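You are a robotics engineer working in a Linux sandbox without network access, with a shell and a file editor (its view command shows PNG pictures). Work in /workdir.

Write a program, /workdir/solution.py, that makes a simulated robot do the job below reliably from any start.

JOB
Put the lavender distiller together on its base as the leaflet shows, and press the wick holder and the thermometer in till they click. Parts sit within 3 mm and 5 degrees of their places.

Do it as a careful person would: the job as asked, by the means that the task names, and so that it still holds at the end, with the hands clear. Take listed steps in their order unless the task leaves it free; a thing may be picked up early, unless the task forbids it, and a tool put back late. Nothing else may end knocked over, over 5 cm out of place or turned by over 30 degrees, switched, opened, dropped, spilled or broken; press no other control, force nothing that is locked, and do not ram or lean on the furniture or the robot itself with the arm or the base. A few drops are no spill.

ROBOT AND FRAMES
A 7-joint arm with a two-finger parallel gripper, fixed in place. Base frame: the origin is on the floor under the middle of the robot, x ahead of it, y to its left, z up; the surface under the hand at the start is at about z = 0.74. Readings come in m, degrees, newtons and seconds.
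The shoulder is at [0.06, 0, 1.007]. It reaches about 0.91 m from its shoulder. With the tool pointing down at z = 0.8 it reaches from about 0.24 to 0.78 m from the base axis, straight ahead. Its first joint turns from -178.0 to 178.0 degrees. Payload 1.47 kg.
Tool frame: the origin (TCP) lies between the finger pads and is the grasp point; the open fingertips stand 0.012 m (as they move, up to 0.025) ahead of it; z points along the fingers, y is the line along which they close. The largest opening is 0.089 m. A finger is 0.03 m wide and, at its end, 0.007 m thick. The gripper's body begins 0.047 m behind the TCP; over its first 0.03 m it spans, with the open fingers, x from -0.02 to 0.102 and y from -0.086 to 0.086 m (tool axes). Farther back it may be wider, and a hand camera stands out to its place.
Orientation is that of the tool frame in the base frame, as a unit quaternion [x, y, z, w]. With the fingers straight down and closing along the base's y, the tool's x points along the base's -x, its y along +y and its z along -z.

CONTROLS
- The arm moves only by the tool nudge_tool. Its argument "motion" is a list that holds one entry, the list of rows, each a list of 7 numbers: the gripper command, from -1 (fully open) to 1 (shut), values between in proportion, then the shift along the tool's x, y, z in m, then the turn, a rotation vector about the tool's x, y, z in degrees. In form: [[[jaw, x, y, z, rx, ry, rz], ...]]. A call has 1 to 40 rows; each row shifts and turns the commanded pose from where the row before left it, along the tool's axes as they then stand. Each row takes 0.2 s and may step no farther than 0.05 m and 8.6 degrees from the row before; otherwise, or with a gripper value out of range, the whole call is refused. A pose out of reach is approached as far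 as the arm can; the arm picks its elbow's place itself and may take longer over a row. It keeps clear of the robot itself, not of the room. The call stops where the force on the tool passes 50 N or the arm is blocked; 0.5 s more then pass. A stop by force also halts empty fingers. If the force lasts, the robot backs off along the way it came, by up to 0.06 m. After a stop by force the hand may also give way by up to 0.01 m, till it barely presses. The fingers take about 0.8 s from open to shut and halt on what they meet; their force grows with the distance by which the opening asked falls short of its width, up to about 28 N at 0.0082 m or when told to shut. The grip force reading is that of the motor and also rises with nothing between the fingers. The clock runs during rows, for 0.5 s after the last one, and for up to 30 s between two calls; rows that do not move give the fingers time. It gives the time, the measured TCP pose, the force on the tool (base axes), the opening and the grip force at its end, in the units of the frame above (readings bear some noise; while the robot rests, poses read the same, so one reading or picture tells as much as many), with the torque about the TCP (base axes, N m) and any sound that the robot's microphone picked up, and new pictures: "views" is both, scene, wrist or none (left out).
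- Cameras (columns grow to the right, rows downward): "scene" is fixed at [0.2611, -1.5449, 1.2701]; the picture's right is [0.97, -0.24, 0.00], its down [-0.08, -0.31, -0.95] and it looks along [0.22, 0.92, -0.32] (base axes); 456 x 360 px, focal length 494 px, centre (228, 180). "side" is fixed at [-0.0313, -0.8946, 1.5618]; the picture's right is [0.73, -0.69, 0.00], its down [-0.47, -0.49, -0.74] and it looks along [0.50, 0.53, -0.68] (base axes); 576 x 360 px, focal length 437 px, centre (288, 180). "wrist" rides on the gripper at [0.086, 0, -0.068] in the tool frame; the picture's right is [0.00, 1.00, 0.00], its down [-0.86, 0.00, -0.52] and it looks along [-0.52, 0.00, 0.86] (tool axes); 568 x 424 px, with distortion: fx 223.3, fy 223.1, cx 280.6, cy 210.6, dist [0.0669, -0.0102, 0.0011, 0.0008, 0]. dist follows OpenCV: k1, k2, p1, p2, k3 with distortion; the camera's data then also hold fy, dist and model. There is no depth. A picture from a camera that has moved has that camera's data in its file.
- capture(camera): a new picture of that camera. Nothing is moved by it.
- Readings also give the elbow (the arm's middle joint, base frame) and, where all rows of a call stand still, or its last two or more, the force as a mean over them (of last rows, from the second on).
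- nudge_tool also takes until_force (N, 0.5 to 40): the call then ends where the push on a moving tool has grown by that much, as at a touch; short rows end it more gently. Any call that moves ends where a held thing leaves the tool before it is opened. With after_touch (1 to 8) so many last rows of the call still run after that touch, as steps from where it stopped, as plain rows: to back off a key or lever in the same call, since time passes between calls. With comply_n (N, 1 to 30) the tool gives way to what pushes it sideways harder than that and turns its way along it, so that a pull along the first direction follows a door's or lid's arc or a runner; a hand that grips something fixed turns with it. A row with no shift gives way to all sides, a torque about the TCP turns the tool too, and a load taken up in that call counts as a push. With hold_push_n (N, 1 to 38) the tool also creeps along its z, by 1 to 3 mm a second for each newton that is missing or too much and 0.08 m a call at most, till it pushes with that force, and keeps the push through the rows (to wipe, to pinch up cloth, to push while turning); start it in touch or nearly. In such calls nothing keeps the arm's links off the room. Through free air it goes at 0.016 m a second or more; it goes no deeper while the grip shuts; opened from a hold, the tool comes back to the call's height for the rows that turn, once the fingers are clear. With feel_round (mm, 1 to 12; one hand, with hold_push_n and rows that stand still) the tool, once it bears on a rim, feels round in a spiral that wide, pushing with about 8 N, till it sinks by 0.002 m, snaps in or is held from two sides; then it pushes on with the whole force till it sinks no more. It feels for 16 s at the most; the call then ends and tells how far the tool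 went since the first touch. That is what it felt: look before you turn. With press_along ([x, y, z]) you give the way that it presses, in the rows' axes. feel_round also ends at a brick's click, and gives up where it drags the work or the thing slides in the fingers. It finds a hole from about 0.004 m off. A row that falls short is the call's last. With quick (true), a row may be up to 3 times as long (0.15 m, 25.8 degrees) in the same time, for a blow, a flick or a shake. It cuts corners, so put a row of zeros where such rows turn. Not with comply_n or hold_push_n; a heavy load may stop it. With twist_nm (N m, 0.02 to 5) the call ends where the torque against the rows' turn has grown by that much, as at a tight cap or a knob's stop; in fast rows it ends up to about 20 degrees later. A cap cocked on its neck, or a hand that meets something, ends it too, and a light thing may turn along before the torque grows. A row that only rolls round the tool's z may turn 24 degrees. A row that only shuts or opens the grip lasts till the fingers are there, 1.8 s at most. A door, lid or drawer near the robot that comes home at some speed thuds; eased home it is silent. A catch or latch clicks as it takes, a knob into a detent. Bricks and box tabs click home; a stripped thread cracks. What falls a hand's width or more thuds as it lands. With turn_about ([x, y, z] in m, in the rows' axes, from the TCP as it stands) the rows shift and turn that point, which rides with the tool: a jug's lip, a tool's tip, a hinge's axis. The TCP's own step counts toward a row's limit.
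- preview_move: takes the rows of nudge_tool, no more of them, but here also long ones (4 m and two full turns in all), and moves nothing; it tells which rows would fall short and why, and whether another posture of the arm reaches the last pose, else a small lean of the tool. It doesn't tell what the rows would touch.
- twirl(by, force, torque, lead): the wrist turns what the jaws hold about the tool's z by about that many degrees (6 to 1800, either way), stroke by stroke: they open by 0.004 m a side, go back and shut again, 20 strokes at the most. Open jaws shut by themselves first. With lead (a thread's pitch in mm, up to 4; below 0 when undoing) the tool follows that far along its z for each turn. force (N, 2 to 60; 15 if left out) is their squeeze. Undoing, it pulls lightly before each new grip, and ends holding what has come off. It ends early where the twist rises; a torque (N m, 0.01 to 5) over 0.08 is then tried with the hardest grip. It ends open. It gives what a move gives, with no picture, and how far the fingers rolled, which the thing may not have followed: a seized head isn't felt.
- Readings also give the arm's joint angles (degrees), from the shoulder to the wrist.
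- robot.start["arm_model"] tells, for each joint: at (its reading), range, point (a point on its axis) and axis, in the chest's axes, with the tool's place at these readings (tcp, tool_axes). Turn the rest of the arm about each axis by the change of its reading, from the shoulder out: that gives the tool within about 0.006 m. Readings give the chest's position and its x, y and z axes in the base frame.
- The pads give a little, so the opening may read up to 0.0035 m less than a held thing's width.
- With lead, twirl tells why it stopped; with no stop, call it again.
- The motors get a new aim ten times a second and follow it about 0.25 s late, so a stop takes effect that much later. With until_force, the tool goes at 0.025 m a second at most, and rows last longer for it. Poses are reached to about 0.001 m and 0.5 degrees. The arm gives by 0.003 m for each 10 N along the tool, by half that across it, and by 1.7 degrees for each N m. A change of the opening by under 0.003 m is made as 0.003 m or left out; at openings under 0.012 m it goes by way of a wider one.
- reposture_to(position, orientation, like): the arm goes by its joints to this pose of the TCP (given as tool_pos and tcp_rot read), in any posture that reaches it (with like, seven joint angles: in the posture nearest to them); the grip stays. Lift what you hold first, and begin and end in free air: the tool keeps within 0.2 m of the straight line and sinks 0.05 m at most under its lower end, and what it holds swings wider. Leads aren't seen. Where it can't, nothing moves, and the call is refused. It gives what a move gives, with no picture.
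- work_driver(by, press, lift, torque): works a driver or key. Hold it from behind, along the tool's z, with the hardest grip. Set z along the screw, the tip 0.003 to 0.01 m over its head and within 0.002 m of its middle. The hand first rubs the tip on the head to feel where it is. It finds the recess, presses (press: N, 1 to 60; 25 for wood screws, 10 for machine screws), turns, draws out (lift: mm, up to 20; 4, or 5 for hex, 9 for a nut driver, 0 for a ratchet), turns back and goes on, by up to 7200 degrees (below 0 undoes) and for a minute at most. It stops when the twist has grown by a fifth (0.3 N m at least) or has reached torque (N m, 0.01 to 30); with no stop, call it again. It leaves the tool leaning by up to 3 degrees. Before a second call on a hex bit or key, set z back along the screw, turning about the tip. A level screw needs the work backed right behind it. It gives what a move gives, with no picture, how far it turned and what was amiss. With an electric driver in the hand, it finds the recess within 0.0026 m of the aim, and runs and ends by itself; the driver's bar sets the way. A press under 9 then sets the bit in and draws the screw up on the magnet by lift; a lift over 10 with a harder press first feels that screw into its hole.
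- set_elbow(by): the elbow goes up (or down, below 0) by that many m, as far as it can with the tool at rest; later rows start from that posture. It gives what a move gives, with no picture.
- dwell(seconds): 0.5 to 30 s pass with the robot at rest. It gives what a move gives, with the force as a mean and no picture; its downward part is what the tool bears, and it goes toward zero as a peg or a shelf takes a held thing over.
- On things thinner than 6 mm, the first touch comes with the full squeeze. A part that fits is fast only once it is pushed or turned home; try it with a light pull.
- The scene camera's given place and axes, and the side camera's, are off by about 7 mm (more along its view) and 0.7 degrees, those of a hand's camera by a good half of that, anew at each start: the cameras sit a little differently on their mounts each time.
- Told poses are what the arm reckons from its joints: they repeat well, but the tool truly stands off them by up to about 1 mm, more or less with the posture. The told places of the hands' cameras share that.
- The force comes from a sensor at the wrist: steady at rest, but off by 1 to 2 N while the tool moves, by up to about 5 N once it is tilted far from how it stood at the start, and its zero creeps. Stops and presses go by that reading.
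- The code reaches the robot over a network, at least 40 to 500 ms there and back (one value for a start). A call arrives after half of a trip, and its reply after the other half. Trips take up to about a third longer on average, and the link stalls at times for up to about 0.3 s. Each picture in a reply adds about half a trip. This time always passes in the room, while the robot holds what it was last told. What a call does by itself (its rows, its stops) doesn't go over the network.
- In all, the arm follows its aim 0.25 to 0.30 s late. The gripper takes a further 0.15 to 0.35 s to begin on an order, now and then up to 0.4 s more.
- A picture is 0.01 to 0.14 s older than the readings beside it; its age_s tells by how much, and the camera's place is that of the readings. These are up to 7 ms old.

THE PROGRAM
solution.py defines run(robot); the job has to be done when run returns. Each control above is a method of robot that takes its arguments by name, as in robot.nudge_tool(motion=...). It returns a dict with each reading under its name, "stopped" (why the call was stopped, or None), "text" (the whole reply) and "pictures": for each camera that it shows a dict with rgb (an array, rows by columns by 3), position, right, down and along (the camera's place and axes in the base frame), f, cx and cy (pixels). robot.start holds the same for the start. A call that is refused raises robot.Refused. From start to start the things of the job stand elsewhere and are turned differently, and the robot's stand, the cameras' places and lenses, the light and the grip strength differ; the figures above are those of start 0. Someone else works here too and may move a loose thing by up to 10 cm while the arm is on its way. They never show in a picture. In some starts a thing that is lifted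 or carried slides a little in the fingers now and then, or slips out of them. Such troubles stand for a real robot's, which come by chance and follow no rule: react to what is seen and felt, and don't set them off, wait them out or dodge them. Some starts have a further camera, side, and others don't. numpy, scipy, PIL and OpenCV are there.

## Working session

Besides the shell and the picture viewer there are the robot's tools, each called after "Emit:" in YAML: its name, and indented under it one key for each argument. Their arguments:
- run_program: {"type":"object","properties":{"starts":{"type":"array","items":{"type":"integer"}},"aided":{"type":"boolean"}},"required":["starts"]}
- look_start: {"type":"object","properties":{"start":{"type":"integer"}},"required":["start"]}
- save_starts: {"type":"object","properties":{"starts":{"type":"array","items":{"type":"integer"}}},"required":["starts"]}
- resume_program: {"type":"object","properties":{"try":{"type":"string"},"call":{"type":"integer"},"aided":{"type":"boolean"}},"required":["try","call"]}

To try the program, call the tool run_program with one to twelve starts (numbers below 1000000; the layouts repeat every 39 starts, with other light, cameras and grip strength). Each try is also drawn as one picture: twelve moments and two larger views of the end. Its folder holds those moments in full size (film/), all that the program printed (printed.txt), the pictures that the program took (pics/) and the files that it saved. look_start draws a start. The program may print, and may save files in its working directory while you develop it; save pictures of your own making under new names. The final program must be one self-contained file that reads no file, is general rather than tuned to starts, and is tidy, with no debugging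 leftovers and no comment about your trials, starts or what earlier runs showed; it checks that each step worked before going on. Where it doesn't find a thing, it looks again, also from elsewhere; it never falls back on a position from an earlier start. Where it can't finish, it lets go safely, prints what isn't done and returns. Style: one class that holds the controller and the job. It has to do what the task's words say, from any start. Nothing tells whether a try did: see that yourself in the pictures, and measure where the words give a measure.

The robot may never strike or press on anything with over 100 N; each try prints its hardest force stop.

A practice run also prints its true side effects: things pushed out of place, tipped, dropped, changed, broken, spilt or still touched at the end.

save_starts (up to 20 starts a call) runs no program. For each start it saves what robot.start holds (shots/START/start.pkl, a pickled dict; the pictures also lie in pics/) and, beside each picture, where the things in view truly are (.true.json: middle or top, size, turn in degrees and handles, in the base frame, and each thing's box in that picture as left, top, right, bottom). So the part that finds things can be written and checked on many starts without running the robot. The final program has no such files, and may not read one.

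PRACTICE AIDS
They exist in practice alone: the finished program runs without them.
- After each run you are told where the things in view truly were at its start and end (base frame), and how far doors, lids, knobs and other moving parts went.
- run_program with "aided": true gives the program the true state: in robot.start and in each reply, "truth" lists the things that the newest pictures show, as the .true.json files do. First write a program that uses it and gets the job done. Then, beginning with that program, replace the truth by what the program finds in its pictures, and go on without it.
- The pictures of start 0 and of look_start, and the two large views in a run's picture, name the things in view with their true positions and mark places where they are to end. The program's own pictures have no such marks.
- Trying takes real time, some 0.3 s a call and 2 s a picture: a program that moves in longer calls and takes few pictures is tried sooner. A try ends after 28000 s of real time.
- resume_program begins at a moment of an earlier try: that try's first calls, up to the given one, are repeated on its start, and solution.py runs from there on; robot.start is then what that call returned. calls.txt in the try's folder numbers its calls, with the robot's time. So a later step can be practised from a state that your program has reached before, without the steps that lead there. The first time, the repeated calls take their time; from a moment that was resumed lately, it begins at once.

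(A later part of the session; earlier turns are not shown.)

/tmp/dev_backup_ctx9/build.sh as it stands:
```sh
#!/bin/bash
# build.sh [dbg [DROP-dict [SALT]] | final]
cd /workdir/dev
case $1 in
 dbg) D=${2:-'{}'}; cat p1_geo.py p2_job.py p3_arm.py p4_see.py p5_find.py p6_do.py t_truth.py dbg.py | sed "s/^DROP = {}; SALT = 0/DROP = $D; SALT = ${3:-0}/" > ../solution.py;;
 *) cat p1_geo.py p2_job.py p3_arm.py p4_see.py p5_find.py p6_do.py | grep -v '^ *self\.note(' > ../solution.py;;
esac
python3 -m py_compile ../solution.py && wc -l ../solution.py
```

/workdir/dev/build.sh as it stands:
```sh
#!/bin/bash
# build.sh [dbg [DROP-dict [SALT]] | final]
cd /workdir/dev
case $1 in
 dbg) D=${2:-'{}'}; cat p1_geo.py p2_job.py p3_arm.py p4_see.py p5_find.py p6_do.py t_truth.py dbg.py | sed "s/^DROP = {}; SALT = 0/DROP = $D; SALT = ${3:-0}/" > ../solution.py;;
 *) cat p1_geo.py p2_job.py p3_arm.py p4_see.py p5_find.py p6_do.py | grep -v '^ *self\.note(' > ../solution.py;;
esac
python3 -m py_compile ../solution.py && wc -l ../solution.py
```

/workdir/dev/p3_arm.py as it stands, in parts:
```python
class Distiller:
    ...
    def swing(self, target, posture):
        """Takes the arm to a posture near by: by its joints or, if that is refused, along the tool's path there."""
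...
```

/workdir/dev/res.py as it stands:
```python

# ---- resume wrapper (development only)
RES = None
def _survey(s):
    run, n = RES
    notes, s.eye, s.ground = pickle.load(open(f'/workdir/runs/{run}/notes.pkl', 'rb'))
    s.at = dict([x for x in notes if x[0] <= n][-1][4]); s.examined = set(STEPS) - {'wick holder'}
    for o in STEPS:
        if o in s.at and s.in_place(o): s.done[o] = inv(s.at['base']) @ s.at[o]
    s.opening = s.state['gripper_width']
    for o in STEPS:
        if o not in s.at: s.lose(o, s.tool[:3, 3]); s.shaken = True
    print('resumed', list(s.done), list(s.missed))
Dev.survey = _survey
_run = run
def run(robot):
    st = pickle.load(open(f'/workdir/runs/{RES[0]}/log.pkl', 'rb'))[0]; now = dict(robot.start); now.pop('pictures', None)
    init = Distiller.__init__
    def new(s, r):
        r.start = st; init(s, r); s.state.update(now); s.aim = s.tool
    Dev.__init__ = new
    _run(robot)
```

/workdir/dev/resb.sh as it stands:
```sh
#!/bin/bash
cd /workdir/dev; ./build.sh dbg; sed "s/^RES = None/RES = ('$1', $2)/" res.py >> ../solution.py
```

```bash
cd /workdir/runs; grep -i "basket\|##" 030_start188/notes.txt | cut -c1-220 | head -50
```

```text
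## resumed ['burner', 'flask', 'wick holder', 'funnel', 'pot', 'stand', 'sieve', 'bucket', 'column', 'worm'] ['basket']
27 identify basket 0.85 tilt 82 off 87; 0.63 tilt 136 off 98; 0.61 tilt 179 off 98;
27 swung basket [ 0. -0.  0.] [ 1.6  8.  -1.4] q 0.52 -> 0.51
27 refine basket moved [ 0.2 -0.1 -0.1] [-0.4  0.1  0. ] q 0.52 e 2.9 vs truth [-0.2 -0.5  0.5]
27 plan basket False cost 3.4 lean 37 [  2.  23.   0. 101. -38.  73. -56.]
32 refine basket moved [-2.7 -0.8  2. ] [ 4.2 -1.1  2.1] q 0.61 e 2.8 vs truth [-2.  -1.7  0.4]
34 refine basket moved [ 0.2 -0.1  0.4] [ 0.7 -0.1 -0.3] q 0.65 e 2.8 vs truth [-2.  -1.8  0.5]
## the fingers came down on the basket
46 identify basket 0.86 tilt 81 off 86; 0.64 tilt 135 off 100; 0.62 tilt 179 off 97;
46 swung basket [ 0.1 -0.1  2. ] [ 4.   6.3 -1.3] q 0.57 -> 0.54
46 refine basket moved [ 0.1 -0.1 -0.2] [-0.7  0.2  0.1] q 0.58 e 2.9 vs truth [-0.3 -0.4 -0.2]
46 plan basket False cost 4.4 lean 24 [ -4.  18.   0. 105. -27.  65. -66.]
51 refine basket moved [-0.9 -2.   0.2] [ 0.5 -0.1 -0.9] q 0.49 e 2.8 vs truth [-1.6 -2.3 -0.2]
53 refine basket moved [-1.8 -0.3  0.5] [ 1.7 -0.5  2.3] q 0.58 e 2.8 vs truth [-2.3 -3.  -0.5]
55 width basket 37.6 of 36.6
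58 load basket moved [-0.1 -0.1 -0.2] q 0.52 alt [-1.4 -0.2 -2.5] [-0.   4.2  0. ] q 0.75 SLID vs truth [-1.7 -0.4  1.2] tilt 82.5/82.0
60 load basket moved [-0.1 -0.1 -0.1] q 0.64 alt [-0.2 -0.  -0.5] [0.1 0.5 0.2] q 0.62  vs truth [-2.6 -0.2  0.5] tilt 80.6/76.0
62 sink basket [ 0.3 -0.5  2.3] [0.9, -0.4, 1.2] [0.08, 0.08, -0.02]
67 refine basket moved [0.1 1.5 0. ] [ 0.3 -0.3 -1.6] q 0.56 e 2.8 vs truth [-1.  -0.1  0.5]
75 identify basket 0.82 tilt 81 off 87; 0.47 tilt 137 off 94; 0.46 tilt 133 off 96;
75 swung basket [-0.   0.1 -0.2] [-6.3 -6.4  1.8] q 0.49 -> 0.46
75 refine basket moved [0. 0. 0.] [ 0.1 -0.1  0.1] q 0.48 e 3.0 vs truth [ 0.  -0.4  0.5]
75 plan basket True cost 1.7 lean 41 [ -5.  -5.   0. 142.  68.  33.  73.]
79 refine basket moved [ 1.9 -0.3  0.4] [ 0.5 -0.5 -0.1] q 0.55 e 1.3 vs truth [ 1.9 -0.7  0.6]
81 refine basket moved [ 0.3 -0.9  1. ] [ 0.6 -0.6 -0.5] q 0.64 e 1.3 vs truth [ 1.9 -1.5  1.2]
83 width basket 12.0 of 12.0
85 load basket moved [-0.1 -0.  -0.1] q 0.61 alt [ 1.  -0.2  0.9] [0.  2.6 0.1] q 0.67  vs truth [-0.9 -1.8 -1. ] tilt 83.3/82.0
90 load basket moved [ 0.2 -0.1 -0.2] q 0.62 alt [ 1.1 -0.2 -1.5] [ 0.1 -0.2  0.1] q 0.67  vs truth [0.3 1.2 0.5] tilt 0.2/2.0
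92 sink basket [-0.1 -1.  -0.3] [0.2, -2.1, -0.1] [0.09, -0.08, 0.1]
96 placed basket free [-0.9 -0.6  1.9] tilt 1.0 q 0.89 true [-74.9   1.4 164.7] tilt 0.0 seen [-75.1  -1.  166. ]
96 refine basket moved [-0.4  0.5  0.2] [-0.   0.1 -0. ] q 0.85 e 2.1 vs truth [-0.9 -1.7  1.5]
## the lid slipped out of the fingers
215 inspect basket e 0.0 q 0.00 [0. 0. 0.] False
## The distiller is assembled.
## calls 216 pics 64 real 440 cpu 48 sim 1379.6 eye [-6.4  2.6 -9.3] [-0.3  0.6  0.9]
```

```bash
cd /workdir/dev; ./build.sh dbg
```

```text
2061 ../solution.py
```

Emit:
run_program:
  starts: [178,157,191,227,229,179,182,189,192,184]
  aided: true

```text
start 178: the program ran to its end; ended at 1313 s after 553 calls; force stops 0; side effects: none; picture: runs/031_start178/film.png
truly, at the start (base frame, m): distiller base middle [0.653, -0.122, 0.776], turned 2.0 degrees; spirit burner middle [0.325, -0.276, 0.754], turned 42.0 degrees; oil flask middle [0.381, -0.601, 0.768], turned -61.0 degrees; small funnel middle [0.388, 0.069, 0.755], turned -120.0 degrees; cooler stand middle [0.619, -0.309, 0.791], turned 113.0 degrees; copper pot middle [0.706, 0.053, 0.782], turned -70.0 degrees; sieve plate middle [0.338, 0.177, 0.75], turned -73.0 degrees; copper column middle [0.547, 0.248, 0.776], turned 91.0 degrees; lavender basket middle [0.527, 0.07, 0.768], turned -71.0 degrees; onion helmet middle [0.52, 0.371, 0.775], turned 125.0 degrees; cooling bucket middle [0.426, -0.266, 0.779], turned 17.0 degrees; copper worm middle [0.473, -0.063, 0.767], turned -82.0 degrees; bucket lid middle [0.505, -0.539, 0.751], turned 36.0 degrees; swan neck middle [0.345, -0.465, 0.8], turned -90.0 degrees; wick holder middle [0.332, 0.26, 0.749], turned -179.0 degrees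; thermometer middle [0.38, -0.19, 0.776], turned -90.0 degrees
truly, at the end (base frame, m): distiller base middle [0.653, -0.122, 0.776], turned 2.0 degrees; spirit burner middle [0.578, -0.124, 0.77], turned -96.0 degrees; oil flask middle [0.728, -0.12, 0.784], turned -15.0 degrees; small funnel middle [0.728, -0.12, 0.815], turned -148.0 degrees; cooler stand middle [0.727, -0.121, 0.807], turned 121.0 degrees; copper pot middle [0.577, -0.124, 0.848], turned -84.0 degrees; sieve plate middle [0.578, -0.124, 0.889], turned -117.0 degrees; copper column middle [0.577, -0.124, 0.918], turned 47.0 degrees; lavender basket middle [0.578, -0.123, 0.934], turned -54.0 degrees; onion helmet middle [0.578, -0.124, 0.98], turned 62.0 degrees; cooling bucket middle [0.727, -0.12, 0.891], turned 78.0 degrees; copper worm middle [0.728, -0.121, 0.896], turned -13.0 degrees; bucket lid middle [0.728, -0.121, 0.935], turned 76.0 degrees; swan neck middle [0.653, -0.122, 0.994], turned 1.0 degrees; wick holder middle [0.578, -0.124, 0.789], turned 45.0 degrees; thermometer middle [0.677, -0.122, 1.046], turned -72.0 degrees
the burner slipped out of the fingers
the lid slipped out of the fingers
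The distiller is assembled.
calls 553 pics 168 real 1365 cpu 150 sim 1313.2 eye [ 4.2  0.4 -1. ] [-0.3 -0.   0. ]

start 157: the program ran to its end; ended at 1045 s after 434 calls; force stops 0; side effects: none; picture: runs/031_start157/film.png
truly, at the start (base frame, m): distiller base middle [0.501, 0.48, 0.776], turned 44.0 degrees; spirit burner middle [0.255, 0.488, 0.754], turned -60.0 degrees; oil flask middle [0.453, 0.123, 0.768], turned 54.0 degrees; small funnel middle [0.543, 0.161, 0.755], turned 167.0 degrees; cooler stand middle [0.768, 0.234, 0.791], turned -76.0 degrees; copper pot middle [0.37, 0.621, 0.782], turned -130.0 degrees; sieve plate middle [0.24, 0.766, 0.75], turned -85.0 degrees; copper column middle [0.291, 0.241, 0.776], turned -147.0 degrees; lavender basket middle [0.2, 0.349, 0.768], turned 20.0 degrees; onion helmet middle [0.148, 0.536, 0.775], turned -73.0 degrees; cooling bucket middle [0.602, 0.267, 0.779], turned -130.0 degrees; copper worm middle [0.354, 0.392, 0.766], turned 136.0 degrees; bucket lid middle [0.653, 0.079, 0.751], turned -41.0 degrees; swan neck middle [0.573, -0.014, 0.8], turned -45.0 degrees; wick holder middle [0.329, 0.457, 0.749], turned 148.0 degrees; thermometer middle [0.403, 0.205, 0.776], turned -45.0 degrees
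truly, at the end (base frame, m): distiller base middle [0.501, 0.48, 0.776], turned 44.0 degrees; spirit burner middle [0.448, 0.428, 0.77], turned -61.0 degrees; oil flask middle [0.554, 0.533, 0.784], turned 83.0 degrees; small funnel middle [0.554, 0.533, 0.815], turned -157.0 degrees; cooler stand middle [0.554, 0.533, 0.807], turned -76.0 degrees; copper pot middle [0.447, 0.428, 0.848], turned -146.0 degrees; sieve plate middle [0.447, 0.428, 0.889], turned -116.0 degrees; copper column middle [0.448, 0.428, 0.918], turned -147.0 degrees; lavender basket middle [0.448, 0.429, 0.934], turned -101.0 degrees; onion helmet middle [0.448, 0.429, 0.98], turned -105.0 degrees; cooling bucket middle [0.555, 0.533, 0.891], turned -70.0 degrees; copper worm middle [0.555, 0.534, 0.896], turned 153.0 degrees; bucket lid middle [0.555, 0.533, 0.935], turned -12.0 degrees; swan neck middle [0.502, 0.482, 0.994], turned 45.0 degrees; thermometer middle [0.519, 0.499, 1.046], turned -45.0 degrees
The distiller is assembled.
calls 434 pics 134 real 1213 cpu 134 sim 1045.0 eye [-1.4 -2.   1.2] [ 0.6  0.1 -0.4]

start 191: the program ran to its end; ended at 1166 s after 595 calls; force stops 0; side effects: none; picture: runs/031_start191/film.png
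truly, at the start (base frame, m): distiller base middle [0.559, 0.276, 0.776], turned -45.0 degrees; spirit burner middle [0.445, 0.461, 0.754], turned -36.0 degrees; oil flask middle [0.374, 0.132, 0.768], turned -107.0 degrees; small funnel middle [0.569, 0.014, 0.755], turned -168.0 degrees; cooler stand middle [0.852, 0.071, 0.791], turned 40.0 degrees; copper pot middle [0.39, 0.559, 0.782], turned 123.0 degrees; sieve plate middle [0.21, 0.333, 0.75], turned 46.0 degrees; copper column middle [0.642, 0.38, 0.776], turned 20.0 degrees; lavender basket middle [0.293, 0.281, 0.768], turned 140.0 degrees; onion helmet middle [0.185, 0.466, 0.775], turned 12.0 degrees; cooling bucket middle [0.659, 0.066, 0.779], turned 55.0 degrees; copper worm middle [0.494, 0.243, 0.782], turned 115.0 degrees; bucket lid middle [0.78, -0.047, 0.751], turned -71.0 degrees; swan neck middle [0.679, -0.12, 0.8], turned -45.0 degrees; wick holder middle [0.359, 0.352, 0.749], turned -139.0 degrees; thermometer middle [0.509, 0.099, 0.776], turned -45.0 degrees
truly, at the end (base frame, m): distiller base middle [0.559, 0.276, 0.776], turned -45.0 degrees; spirit burner middle [0.505, 0.329, 0.77], turned -65.0 degrees; oil flask middle [0.612, 0.223, 0.784], turned -122.0 degrees; small funnel middle [0.612, 0.224, 0.815], turned -142.0 degrees; cooler stand middle [0.612, 0.223, 0.807], turned 75.0 degrees; copper pot middle [0.505, 0.329, 0.848], turned 93.0 degrees; sieve plate middle [0.504, 0.329, 0.889], turned 166.0 degrees; copper column middle [0.505, 0.328, 0.918], turned 20.0 degrees; lavender basket middle [0.506, 0.328, 0.934], turned 141.0 degrees; onion helmet middle [0.505, 0.328, 0.98], turned -37.0 degrees; cooling bucket middle [0.612, 0.223, 0.891], turned 70.0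 degrees; copper worm middle [0.612, 0.223, 0.896], turned 0.0 degrees; bucket lid middle [0.613, 0.223, 0.935], turned -42.0 degrees; swan neck middle [0.559, 0.275, 0.994], turned -44.0 degrees; thermometer middle [0.577, 0.257, 1.046], turned -29.0 degrees
the swan neck slipped out of the fingers
the fingers came down on the swan neck
the fingers came down on the swan neck
the fingers came down on the swan neck
the swan neck did not stay in its place
The distiller is assembled.
calls 595 pics 172 real 1353 cpu 159 sim 1166.0 eye [-1.3 -2.6  3.8] [ 0.1 -0.  -0. ]

start 227: the program ran to its end; ended at 1107 s after 526 calls; force stops 0; side effects: none; picture: runs/031_start227/film.png
truly, at the start (base frame, m): distiller base middle [0.581, -0.201, 0.776], turned -5.0 degrees; spirit burner middle [0.404, -0.019, 0.754], turned 32.0 degrees; oil flask middle [0.455, -0.337, 0.768], turned -29.0 degrees; small funnel middle [0.315, -0.208, 0.755], turned 39.0 degrees; cooler stand middle [0.611, -0.529, 0.791], turned -66.0 degrees; copper pot middle [0.658, -0.02, 0.782], turned -80.0 degrees; sieve plate middle [0.34, 0.064, 0.75], turned -50.0 degrees; copper column middle [0.486, 0.009, 0.776], turned -85.0 degrees; lavender basket middle [0.474, 0.103, 0.768], turned -91.0 degrees; onion helmet middle [0.547, 0.29, 0.775], turned -122.0 degrees; cooling bucket middle [0.445, -0.444, 0.779], turned 160.0 degrees; copper worm middle [0.32, -0.086, 0.797], turned 82.0 degrees; bucket lid middle [0.484, -0.648, 0.751], turned -99.0 degrees; swan neck middle [0.345, -0.565, 0.8], turned -90.0 degrees; wick holder middle [0.281, -0.019, 0.749], turned -144.0 degrees; thermometer middle [0.38, -0.29, 0.776], turned -90.0 degrees
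truly, at the end (base frame, m): distiller base middle [0.581, -0.201, 0.776], turned -5.0 degrees; spirit burner middle [0.506, -0.195, 0.77], turned -12.0 degrees; oil flask middle [0.656, -0.207, 0.784], turned -3.0 degrees; small funnel middle [0.655, -0.207, 0.815], turned 64.0 degrees; cooler stand middle [0.656, -0.207, 0.807], turned 115.0 degrees; copper pot middle [0.506, -0.194, 0.848], turned -100.0 degrees; sieve plate middle [0.506, -0.195, 0.889], turned -69.0 degrees; copper column middle [0.506, -0.195, 0.918], turned -105.0 degrees; lavender basket middle [0.507, -0.195, 0.934], turned -111.0 degrees; onion helmet middle [0.506, -0.195, 0.98], turned -176.0 degrees; cooling bucket middle [0.655, -0.207, 0.891], turned -161.0 degrees; copper worm middle [0.656, -0.207, 0.896], turned 97.0 degrees; bucket lid middle [0.655, -0.207, 0.935], turned -59.0 degrees; swan neck middle [0.581, -0.201, 0.994], turned -4.0 degrees; thermometer middle [0.606, -0.203, 1.046], turned -64.0 degrees
the wick holder slipped out of the fingers
the helmet moved
the wick holder slipped out of the fingers
the stand slipped out of the fingers
The distiller is assembled.
calls 526 pics 164 real 1293 cpu 169 sim 1106.8 eye [-3.9  1.9  1.3] [-0.3  0.2  0.3]

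start 229: the program ran to its end; ended at 913 s after 437 calls; force stops 0; side effects: none; picture: runs/031_start229/film.png
truly, at the start (base frame, m): distiller base middle [0.53, -0.127, 0.776], turned -89.0 degrees; spirit burner middle [0.659, -0.08, 0.754], turned 113.0 degrees; oil flask middle [0.358, -0.355, 0.768], turned 128.0 degrees; small funnel middle [0.436, 0.072, 0.755], turned -173.0 degrees; cooler stand middle [0.618, -0.36, 0.791], turned 115.0 degrees; copper pot middle [0.746, 0.151, 0.782], turned -115.0 degrees; sieve plate middle [0.444, 0.206, 0.75], turned -95.0 degrees; copper column middle [0.59, 0.255, 0.776], turned 86.0 degrees; lavender basket middle [0.308, 0.018, 0.768], turned -51.0 degrees; onion helmet middle [0.339, 0.127, 0.775], turned -149.0 degrees; cooling bucket middle [0.459, -0.395, 0.779], turned -106.0 degrees; copper worm middle [0.303, -0.09, 0.797], turned 166.0 degrees; bucket lid middle [0.453, -0.588, 0.751], turned 51.0 degrees; swan neck middle [0.345, -0.515, 0.8], turned -90.0 degrees; wick holder middle [0.489, 0.05, 0.749], turned -175.0 degrees; thermometer middle [0.38, -0.24, 0.776], turned -90.0 degrees
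truly, at the end (base frame, m): distiller base middle [0.53, -0.127, 0.776], turned -89.0 degrees; spirit burner middle [0.528, -0.052, 0.77], turned 113.0 degrees; oil flask middle [0.531, -0.202, 0.784], turned 143.0 degrees; small funnel middle [0.531, -0.202, 0.815], turned 142.0 degrees; cooler stand middle [0.53, -0.202, 0.807], turned 31.0 degrees; copper pot middle [0.528, -0.052, 0.848], turned -128.0 degrees; sieve plate middle [0.528, -0.052, 0.889], turned -65.0 degrees; copper column middle [0.527, -0.051, 0.918], turned 57.0 degrees; lavender basket middle [0.527, -0.052, 0.934], turned -111.0 degrees; onion helmet middle [0.527, -0.051, 0.98], turned -178.0 degrees; cooling bucket middle [0.53, -0.201, 0.891], turned -75.0 degrees; copper worm middle [0.53, -0.201, 0.896], turned 147.0 degrees; bucket lid middle [0.53, -0.201, 0.935], turned 67.0 degrees; swan neck middle [0.529, -0.126, 0.994], turned -89.0 degrees; thermometer middle [0.529, -0.151, 1.046], turned -74.0 degrees
the wick holder slipped out of the fingers
The distiller is assembled.
calls 437 pics 135 real 1111 cpu 136 sim 912.9 eye [-2.4  0.  -2.3] [ 0.2  0.3 -0.1]

start 179: the program ran to its end; ended at 912 s after 436 calls; force stops 0; side effects: none; picture: runs/031_start179/film.png
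truly, at the start (base frame, m): distiller base middle [0.654, -0.083, 0.776], turned 0.0 degrees; spirit burner middle [0.556, 0.213, 0.754], turned 90.0 degrees; oil flask middle [0.312, -0.063, 0.768], turned 147.0 degrees; small funnel middle [0.435, -0.022, 0.755], turned 98.0 degrees; cooler stand middle [0.547, -0.366, 0.791], turned 91.0 degrees; copper pot middle [0.568, 0.093, 0.782], turned -163.0 degrees; sieve plate middle [0.337, 0.227, 0.75], turned 115.0 degrees; copper column middle [0.424, 0.174, 0.776], turned 175.0 degrees; lavender basket middle [0.347, 0.107, 0.768], turned 73.0 degrees; onion helmet middle [0.513, 0.332, 0.775], turned 146.0 degrees; cooling bucket middle [0.49, -0.243, 0.779], turned 19.0 degrees; copper worm middle [0.366, -0.25, 0.797], turned 173.0 degrees; bucket lid middle [0.458, -0.535, 0.751], turned -14.0 degrees; swan neck middle [0.345, -0.415, 0.8], turned -90.0 degrees; wick holder middle [0.298, -0.264, 0.749], turned -46.0 degrees; thermometer middle [0.38, -0.14, 0.776], turned -90.0 degrees
truly, at the end (base frame, m): distiller base middle [0.654, -0.083, 0.776], turned 0.0 degrees; spirit burner middle [0.579, -0.083, 0.77], turned 67.0 degrees; oil flask middle [0.73, -0.082, 0.784], turned 145.0 degrees; small funnel middle [0.73, -0.082, 0.815], turned 70.0 degrees; cooler stand middle [0.729, -0.083, 0.807], turned 120.0 degrees; copper pot middle [0.579, -0.083, 0.848], turned 167.0 degrees; sieve plate middle [0.58, -0.084, 0.889], turned 55.0 degrees; copper column middle [0.579, -0.083, 0.918], turned 130.0 degrees; lavender basket middle [0.579, -0.084, 0.934], turned 28.0 degrees; onion helmet middle [0.58, -0.083, 0.98], turned 98.0 degrees; cooling bucket middle [0.73, -0.083, 0.891], turned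 79.0 degrees; copper worm middle [0.73, -0.082, 0.896], turned -158.0 degrees; bucket lid middle [0.73, -0.082, 0.935], turned 46.0 degrees; swan neck middle [0.655, -0.083, 0.994], turned 0.0 degrees; wick holder middle [0.579, -0.083, 0.789], turned -40.0 degrees; thermometer middle [0.679, -0.083, 1.046], turned -75.0 degrees
the funnel moved
The distiller is assembled.
calls 435 pics 134 real 1113 cpu 126 sim 911.7 eye [ 1.8 -0.9  1.4] [0.1 0.3 0.4]

start 182: the program ran to its end; ended at 1014 s after 412 calls; force stops 0; side effects: none; picture: runs/031_start182/film.png
truly, at the start (base frame, m): distiller base middle [0.662, 0.352, 0.776], turned -135.0 degrees; spirit burner middle [0.275, 0.34, 0.754], turned 125.0 degrees; oil flask middle [0.795, -0.14, 0.768], turned -22.0 degrees; small funnel middle [0.334, 0.548, 0.755], turned -15.0 degrees; cooler stand middle [0.743, 0.174, 0.791], turned 55.0 degrees; copper pot middle [0.435, 0.38, 0.782], turned -88.0 degrees; sieve plate middle [0.214, 0.485, 0.75], turned -127.0 degrees; copper column middle [0.475, 0.234, 0.776], turned -127.0 degrees; lavender basket middle [0.171, 0.416, 0.768], turned -27.0 degrees; onion helmet middle [0.45, 0.581, 0.775], turned -108.0 degrees; cooling bucket middle [0.672, 0.072, 0.779], turned 143.0 degrees; copper worm middle [0.337, 0.245, 0.797], turned 126.0 degrees; bucket lid middle [0.576, 0.004, 0.751], turned -47.0 degrees; swan neck middle [0.679, -0.12, 0.8], turned -45.0 degrees; wick holder middle [0.133, 0.359, 0.749], turned -114.0 degrees; thermometer middle [0.509, 0.099, 0.776], turned -45.0 degrees
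truly, at the end (base frame, m): distiller base middle [0.662, 0.352, 0.776], turned -135.0 degrees; spirit burner middle [0.716, 0.405, 0.77], turned 155.0 degrees; oil flask middle [0.609, 0.3, 0.784], turned 24.0 degrees; small funnel middle [0.609, 0.3, 0.815], turned -46.0 degrees; cooler stand middle [0.609, 0.3, 0.807], turned -15.0 degrees; copper pot middle [0.715, 0.404, 0.848], turned -118.0 degrees; sieve plate middle [0.715, 0.405, 0.889], turned -142.0 degrees; copper column middle [0.715, 0.404, 0.918], turned -97.0 degrees; lavender basket middle [0.716, 0.404, 0.934], turned -43.0 degrees; onion helmet middle [0.715, 0.403, 0.98], turned -138.0 degrees; cooling bucket middle [0.609, 0.299, 0.891], turned 172.0 degrees; copper worm middle [0.608, 0.299, 0.896], turned 102.0 degrees; bucket lid middle [0.609, 0.299, 0.935], turned -17.0 degrees; swan neck middle [0.661, 0.351, 0.994], turned -136.0 degrees; wick holder middle [0.716, 0.405, 0.789], turned 78.0 degrees; thermometer middle [0.643, 0.333, 1.046], turned -30.0 degrees
The distiller is assembled.
calls 412 pics 124 real 1118 cpu 138 sim 1013.5 eye [ 2.4 -4.5  1.6] [ 0.1 -0.1  0.2]

start 189: the program ran to its end; ended at 953 s after 456 calls; force stops 0; side effects: none; picture: runs/031_start189/film.png
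truly, at the start (base frame, m): distiller base middle [0.625, -0.049, 0.776], turned -178.0 degrees; spirit burner middle [0.292, -0.056, 0.754], turned 5.0 degrees; oil flask middle [0.309, -0.273, 0.768], turned -30.0 degrees; small funnel middle [0.356, 0.04, 0.755], turned 5.0 degrees; cooler stand middle [0.603, -0.279, 0.791], turned 156.0 degrees; copper pot middle [0.566, 0.141, 0.782], turned -86.0 degrees; sieve plate middle [0.438, 0.242, 0.75], turned 3.0 degrees; copper column middle [0.443, 0.119, 0.776], turned 34.0 degrees; lavender basket middle [0.394, 0.339, 0.768], turned 153.0 degrees; onion helmet middle [0.671, 0.334, 0.775], turned 177.0 degrees; cooling bucket middle [0.458, -0.397, 0.779], turned -83.0 degrees; copper worm middle [0.456, -0.197, 0.797], turned -114.0 degrees; bucket lid middle [0.62, -0.47, 0.751], turned 3.0 degrees; swan neck middle [0.345, -0.465, 0.8], turned -90.0 degrees; wick holder middle [0.666, 0.103, 0.749], turned -7.0 degrees; thermometer middle [0.38, -0.19, 0.776], turned -90.0 degrees
truly, at the end (base frame, m): distiller base middle [0.625, -0.049, 0.776], turned -178.0 degrees; spirit burner middle [0.699, -0.046, 0.77], turned -68.0 degrees; oil flask middle [0.55, -0.051, 0.784], turned 2.0 degrees; small funnel middle [0.55, -0.051, 0.815], turned 24.0 degrees; cooler stand middle [0.549, -0.052, 0.807], turned -178.0 degrees; copper pot middle [0.7, -0.047, 0.848], turned -99.0 degrees; sieve plate middle [0.701, -0.047, 0.889], turned 5.0 degrees; copper column middle [0.7, -0.047, 0.918], turned 20.0 degrees; lavender basket middle [0.699, -0.047, 0.934], turned 95.0 degrees; onion helmet middle [0.699, -0.047, 0.98], turned 144.0 degrees; cooling bucket middle [0.549, -0.052, 0.891], turned -35.0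 degrees; copper worm middle [0.549, -0.052, 0.896], turned -76.0 degrees; bucket lid middle [0.549, -0.052, 0.935], turned 15.0 degrees; swan neck middle [0.623, -0.05, 0.994], turned -178.0 degrees; thermometer middle [0.598, -0.05, 1.046], turned -58.0 degrees; leaflet middle [0.808, -0.431, 0.873], turned -88.0 degrees
the lid slipped out of the fingers
the helmet slipped out of the fingers
The distiller is assembled.
calls 456 pics 141 real 1071 cpu 134 sim 953.3 eye [0.3 2.1 2.3] [ 0.  -0.  -0.2]

start 192: the program ran to its end; ended at 1061 s after 525 calls; force stops 0; side effects: none; picture: runs/031_start192/film.png
truly, at the start (base frame, m): distiller base middle [0.478, 0.516, 0.776], turned 43.0 degrees; spirit burner middle [0.139, 0.377, 0.754], turned 46.0 degrees; oil flask middle [0.424, 0.206, 0.768], turned -58.0 degrees; small funnel middle [0.216, 0.393, 0.763], turned -146.0 degrees; cooler stand middle [0.585, 0.369, 0.791], turned -70.0 degrees; copper pot middle [0.243, 0.649, 0.782], turned -56.0 degrees; sieve plate middle [0.021, 0.528, 0.75], turned 77.0 degrees; copper column middle [0.423, 0.656, 0.776], turned 114.0 degrees; lavender basket middle [0.08, 0.602, 0.768], turned 117.0 degrees; onion helmet middle [0.136, 0.756, 0.775], turned -69.0 degrees; cooling bucket middle [0.559, 0.198, 0.779], turned -81.0 degrees; copper worm middle [0.245, 0.296, 0.797], turned 79.0 degrees; bucket lid middle [0.693, 0.142, 0.751], turned 27.0 degrees; swan neck middle [0.502, 0.056, 0.8], turned -45.0 degrees; wick holder middle [0.101, 0.424, 0.749], turned -52.0 degrees; thermometer middle [0.332, 0.276, 0.776], turned -45.0 degrees
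truly, at the end (base frame, m): distiller base middle [0.478, 0.516, 0.776], turned 43.0 degrees; spirit burner middle [0.423, 0.465, 0.77], turned 15.0 degrees; oil flask middle [0.533, 0.567, 0.784], turned -45.0 degrees; small funnel middle [0.532, 0.567, 0.815], turned -159.0 degrees; cooler stand middle [0.531, 0.567, 0.807], turned -77.0 degrees; copper pot middle [0.424, 0.463, 0.848], turned -73.0 degrees; sieve plate middle [0.424, 0.464, 0.889], turned 133.0 degrees; copper column middle [0.424, 0.464, 0.918], turned 111.0 degrees; lavender basket middle [0.424, 0.464, 0.934], turned 88.0 degrees; onion helmet middle [0.424, 0.464, 0.98], turned -115.0 degrees; cooling bucket middle [0.532, 0.567, 0.891], turned -37.0 degrees; copper worm middle [0.532, 0.567, 0.896], turned 54.0 degrees; bucket lid middle [0.532, 0.567, 0.935], turned 55.0 degrees; swan neck middle [0.478, 0.516, 0.994], turned 44.0 degrees; wick holder middle [0.423, 0.465, 0.789], turned -37.0 degrees; thermometer middle [0.496, 0.533, 1.046], turned -61.0 degrees
the wick holder slipped out of the fingers
the sieve slipped out of the fingers
the column moved
The distiller is assembled.
calls 525 pics 159 real 1174 cpu 167 sim 1060.9 eye [-0.5  0.6 -4.6] [ 0.1  0.3 -0.1]

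start 184: the program ran to its end; ended at 826 s after 395 calls; force stops 0; side effects: none; picture: runs/031_start184/film.png
truly, at the start (base frame, m): distiller base middle [0.631, -0.189, 0.776], turned -175.0 degrees; spirit burner middle [0.482, 0.204, 0.754], turned -110.0 degrees; oil flask middle [0.407, -0.631, 0.768], turned 2.0 degrees; small funnel middle [0.338, -0.168, 0.755], turned -18.0 degrees; cooler stand middle [0.587, -0.47, 0.791], turned 12.0 degrees; copper pot middle [0.592, 0.005, 0.782], turned -15.0 degrees; sieve plate middle [0.362, 0.175, 0.75], turned -158.0 degrees; copper column middle [0.333, 0.03, 0.776], turned 137.0 degrees; lavender basket middle [0.448, 0.089, 0.768], turned 137.0 degrees; onion helmet middle [0.662, 0.171, 0.775], turned -63.0 degrees; cooling bucket middle [0.446, -0.401, 0.779], turned -130.0 degrees; copper worm middle [0.32, -0.349, 0.797], turned -62.0 degrees; bucket lid middle [0.559, -0.62, 0.751], turned -179.0 degrees; swan neck middle [0.345, -0.565, 0.8], turned -90.0 degrees; wick holder middle [0.337, -0.414, 0.749], turned 15.0 degrees; thermometer middle [0.38, -0.29, 0.776], turned -90.0 degrees
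truly, at the end (base frame, m): distiller base middle [0.631, -0.189, 0.776], turned -175.0 degrees; spirit burner middle [0.706, -0.183, 0.77], turned 179.0 degrees; oil flask middle [0.555, -0.195, 0.784], turned 40.0 degrees; small funnel middle [0.555, -0.194, 0.815], turned -46.0 degrees; cooler stand middle [0.556, -0.195, 0.807], turned 65.0 degrees; copper pot middle [0.705, -0.182, 0.848], turned -25.0 degrees; sieve plate middle [0.705, -0.181, 0.889], turned -108.0 degrees; copper column middle [0.705, -0.183, 0.918], turned 127.0 degrees; lavender basket middle [0.706, -0.182, 0.934], turned 112.0 degrees; onion helmet middle [0.705, -0.182, 0.98], turned -88.0 degrees; cooling bucket middle [0.556, -0.195, 0.891], turned -95.0 degrees; copper worm middle [0.556, -0.195, 0.896], turned -37.0 degrees; bucket lid middle [0.555, -0.195, 0.935], turned -159.0 degrees; swan neck middle [0.63, -0.189, 0.994], turned -175.0 degrees; wick holder middle [0.706, -0.183, 0.789], turned 81.0 degrees; thermometer middle [0.605, -0.191, 1.046], turned -70.0 degrees
The distiller is assembled.
calls 395 pics 120 real 941 cpu 112 sim 825.8 eye [ 3.7  0.1 -7.4] [ 0.3 -0.2 -0.1]
```

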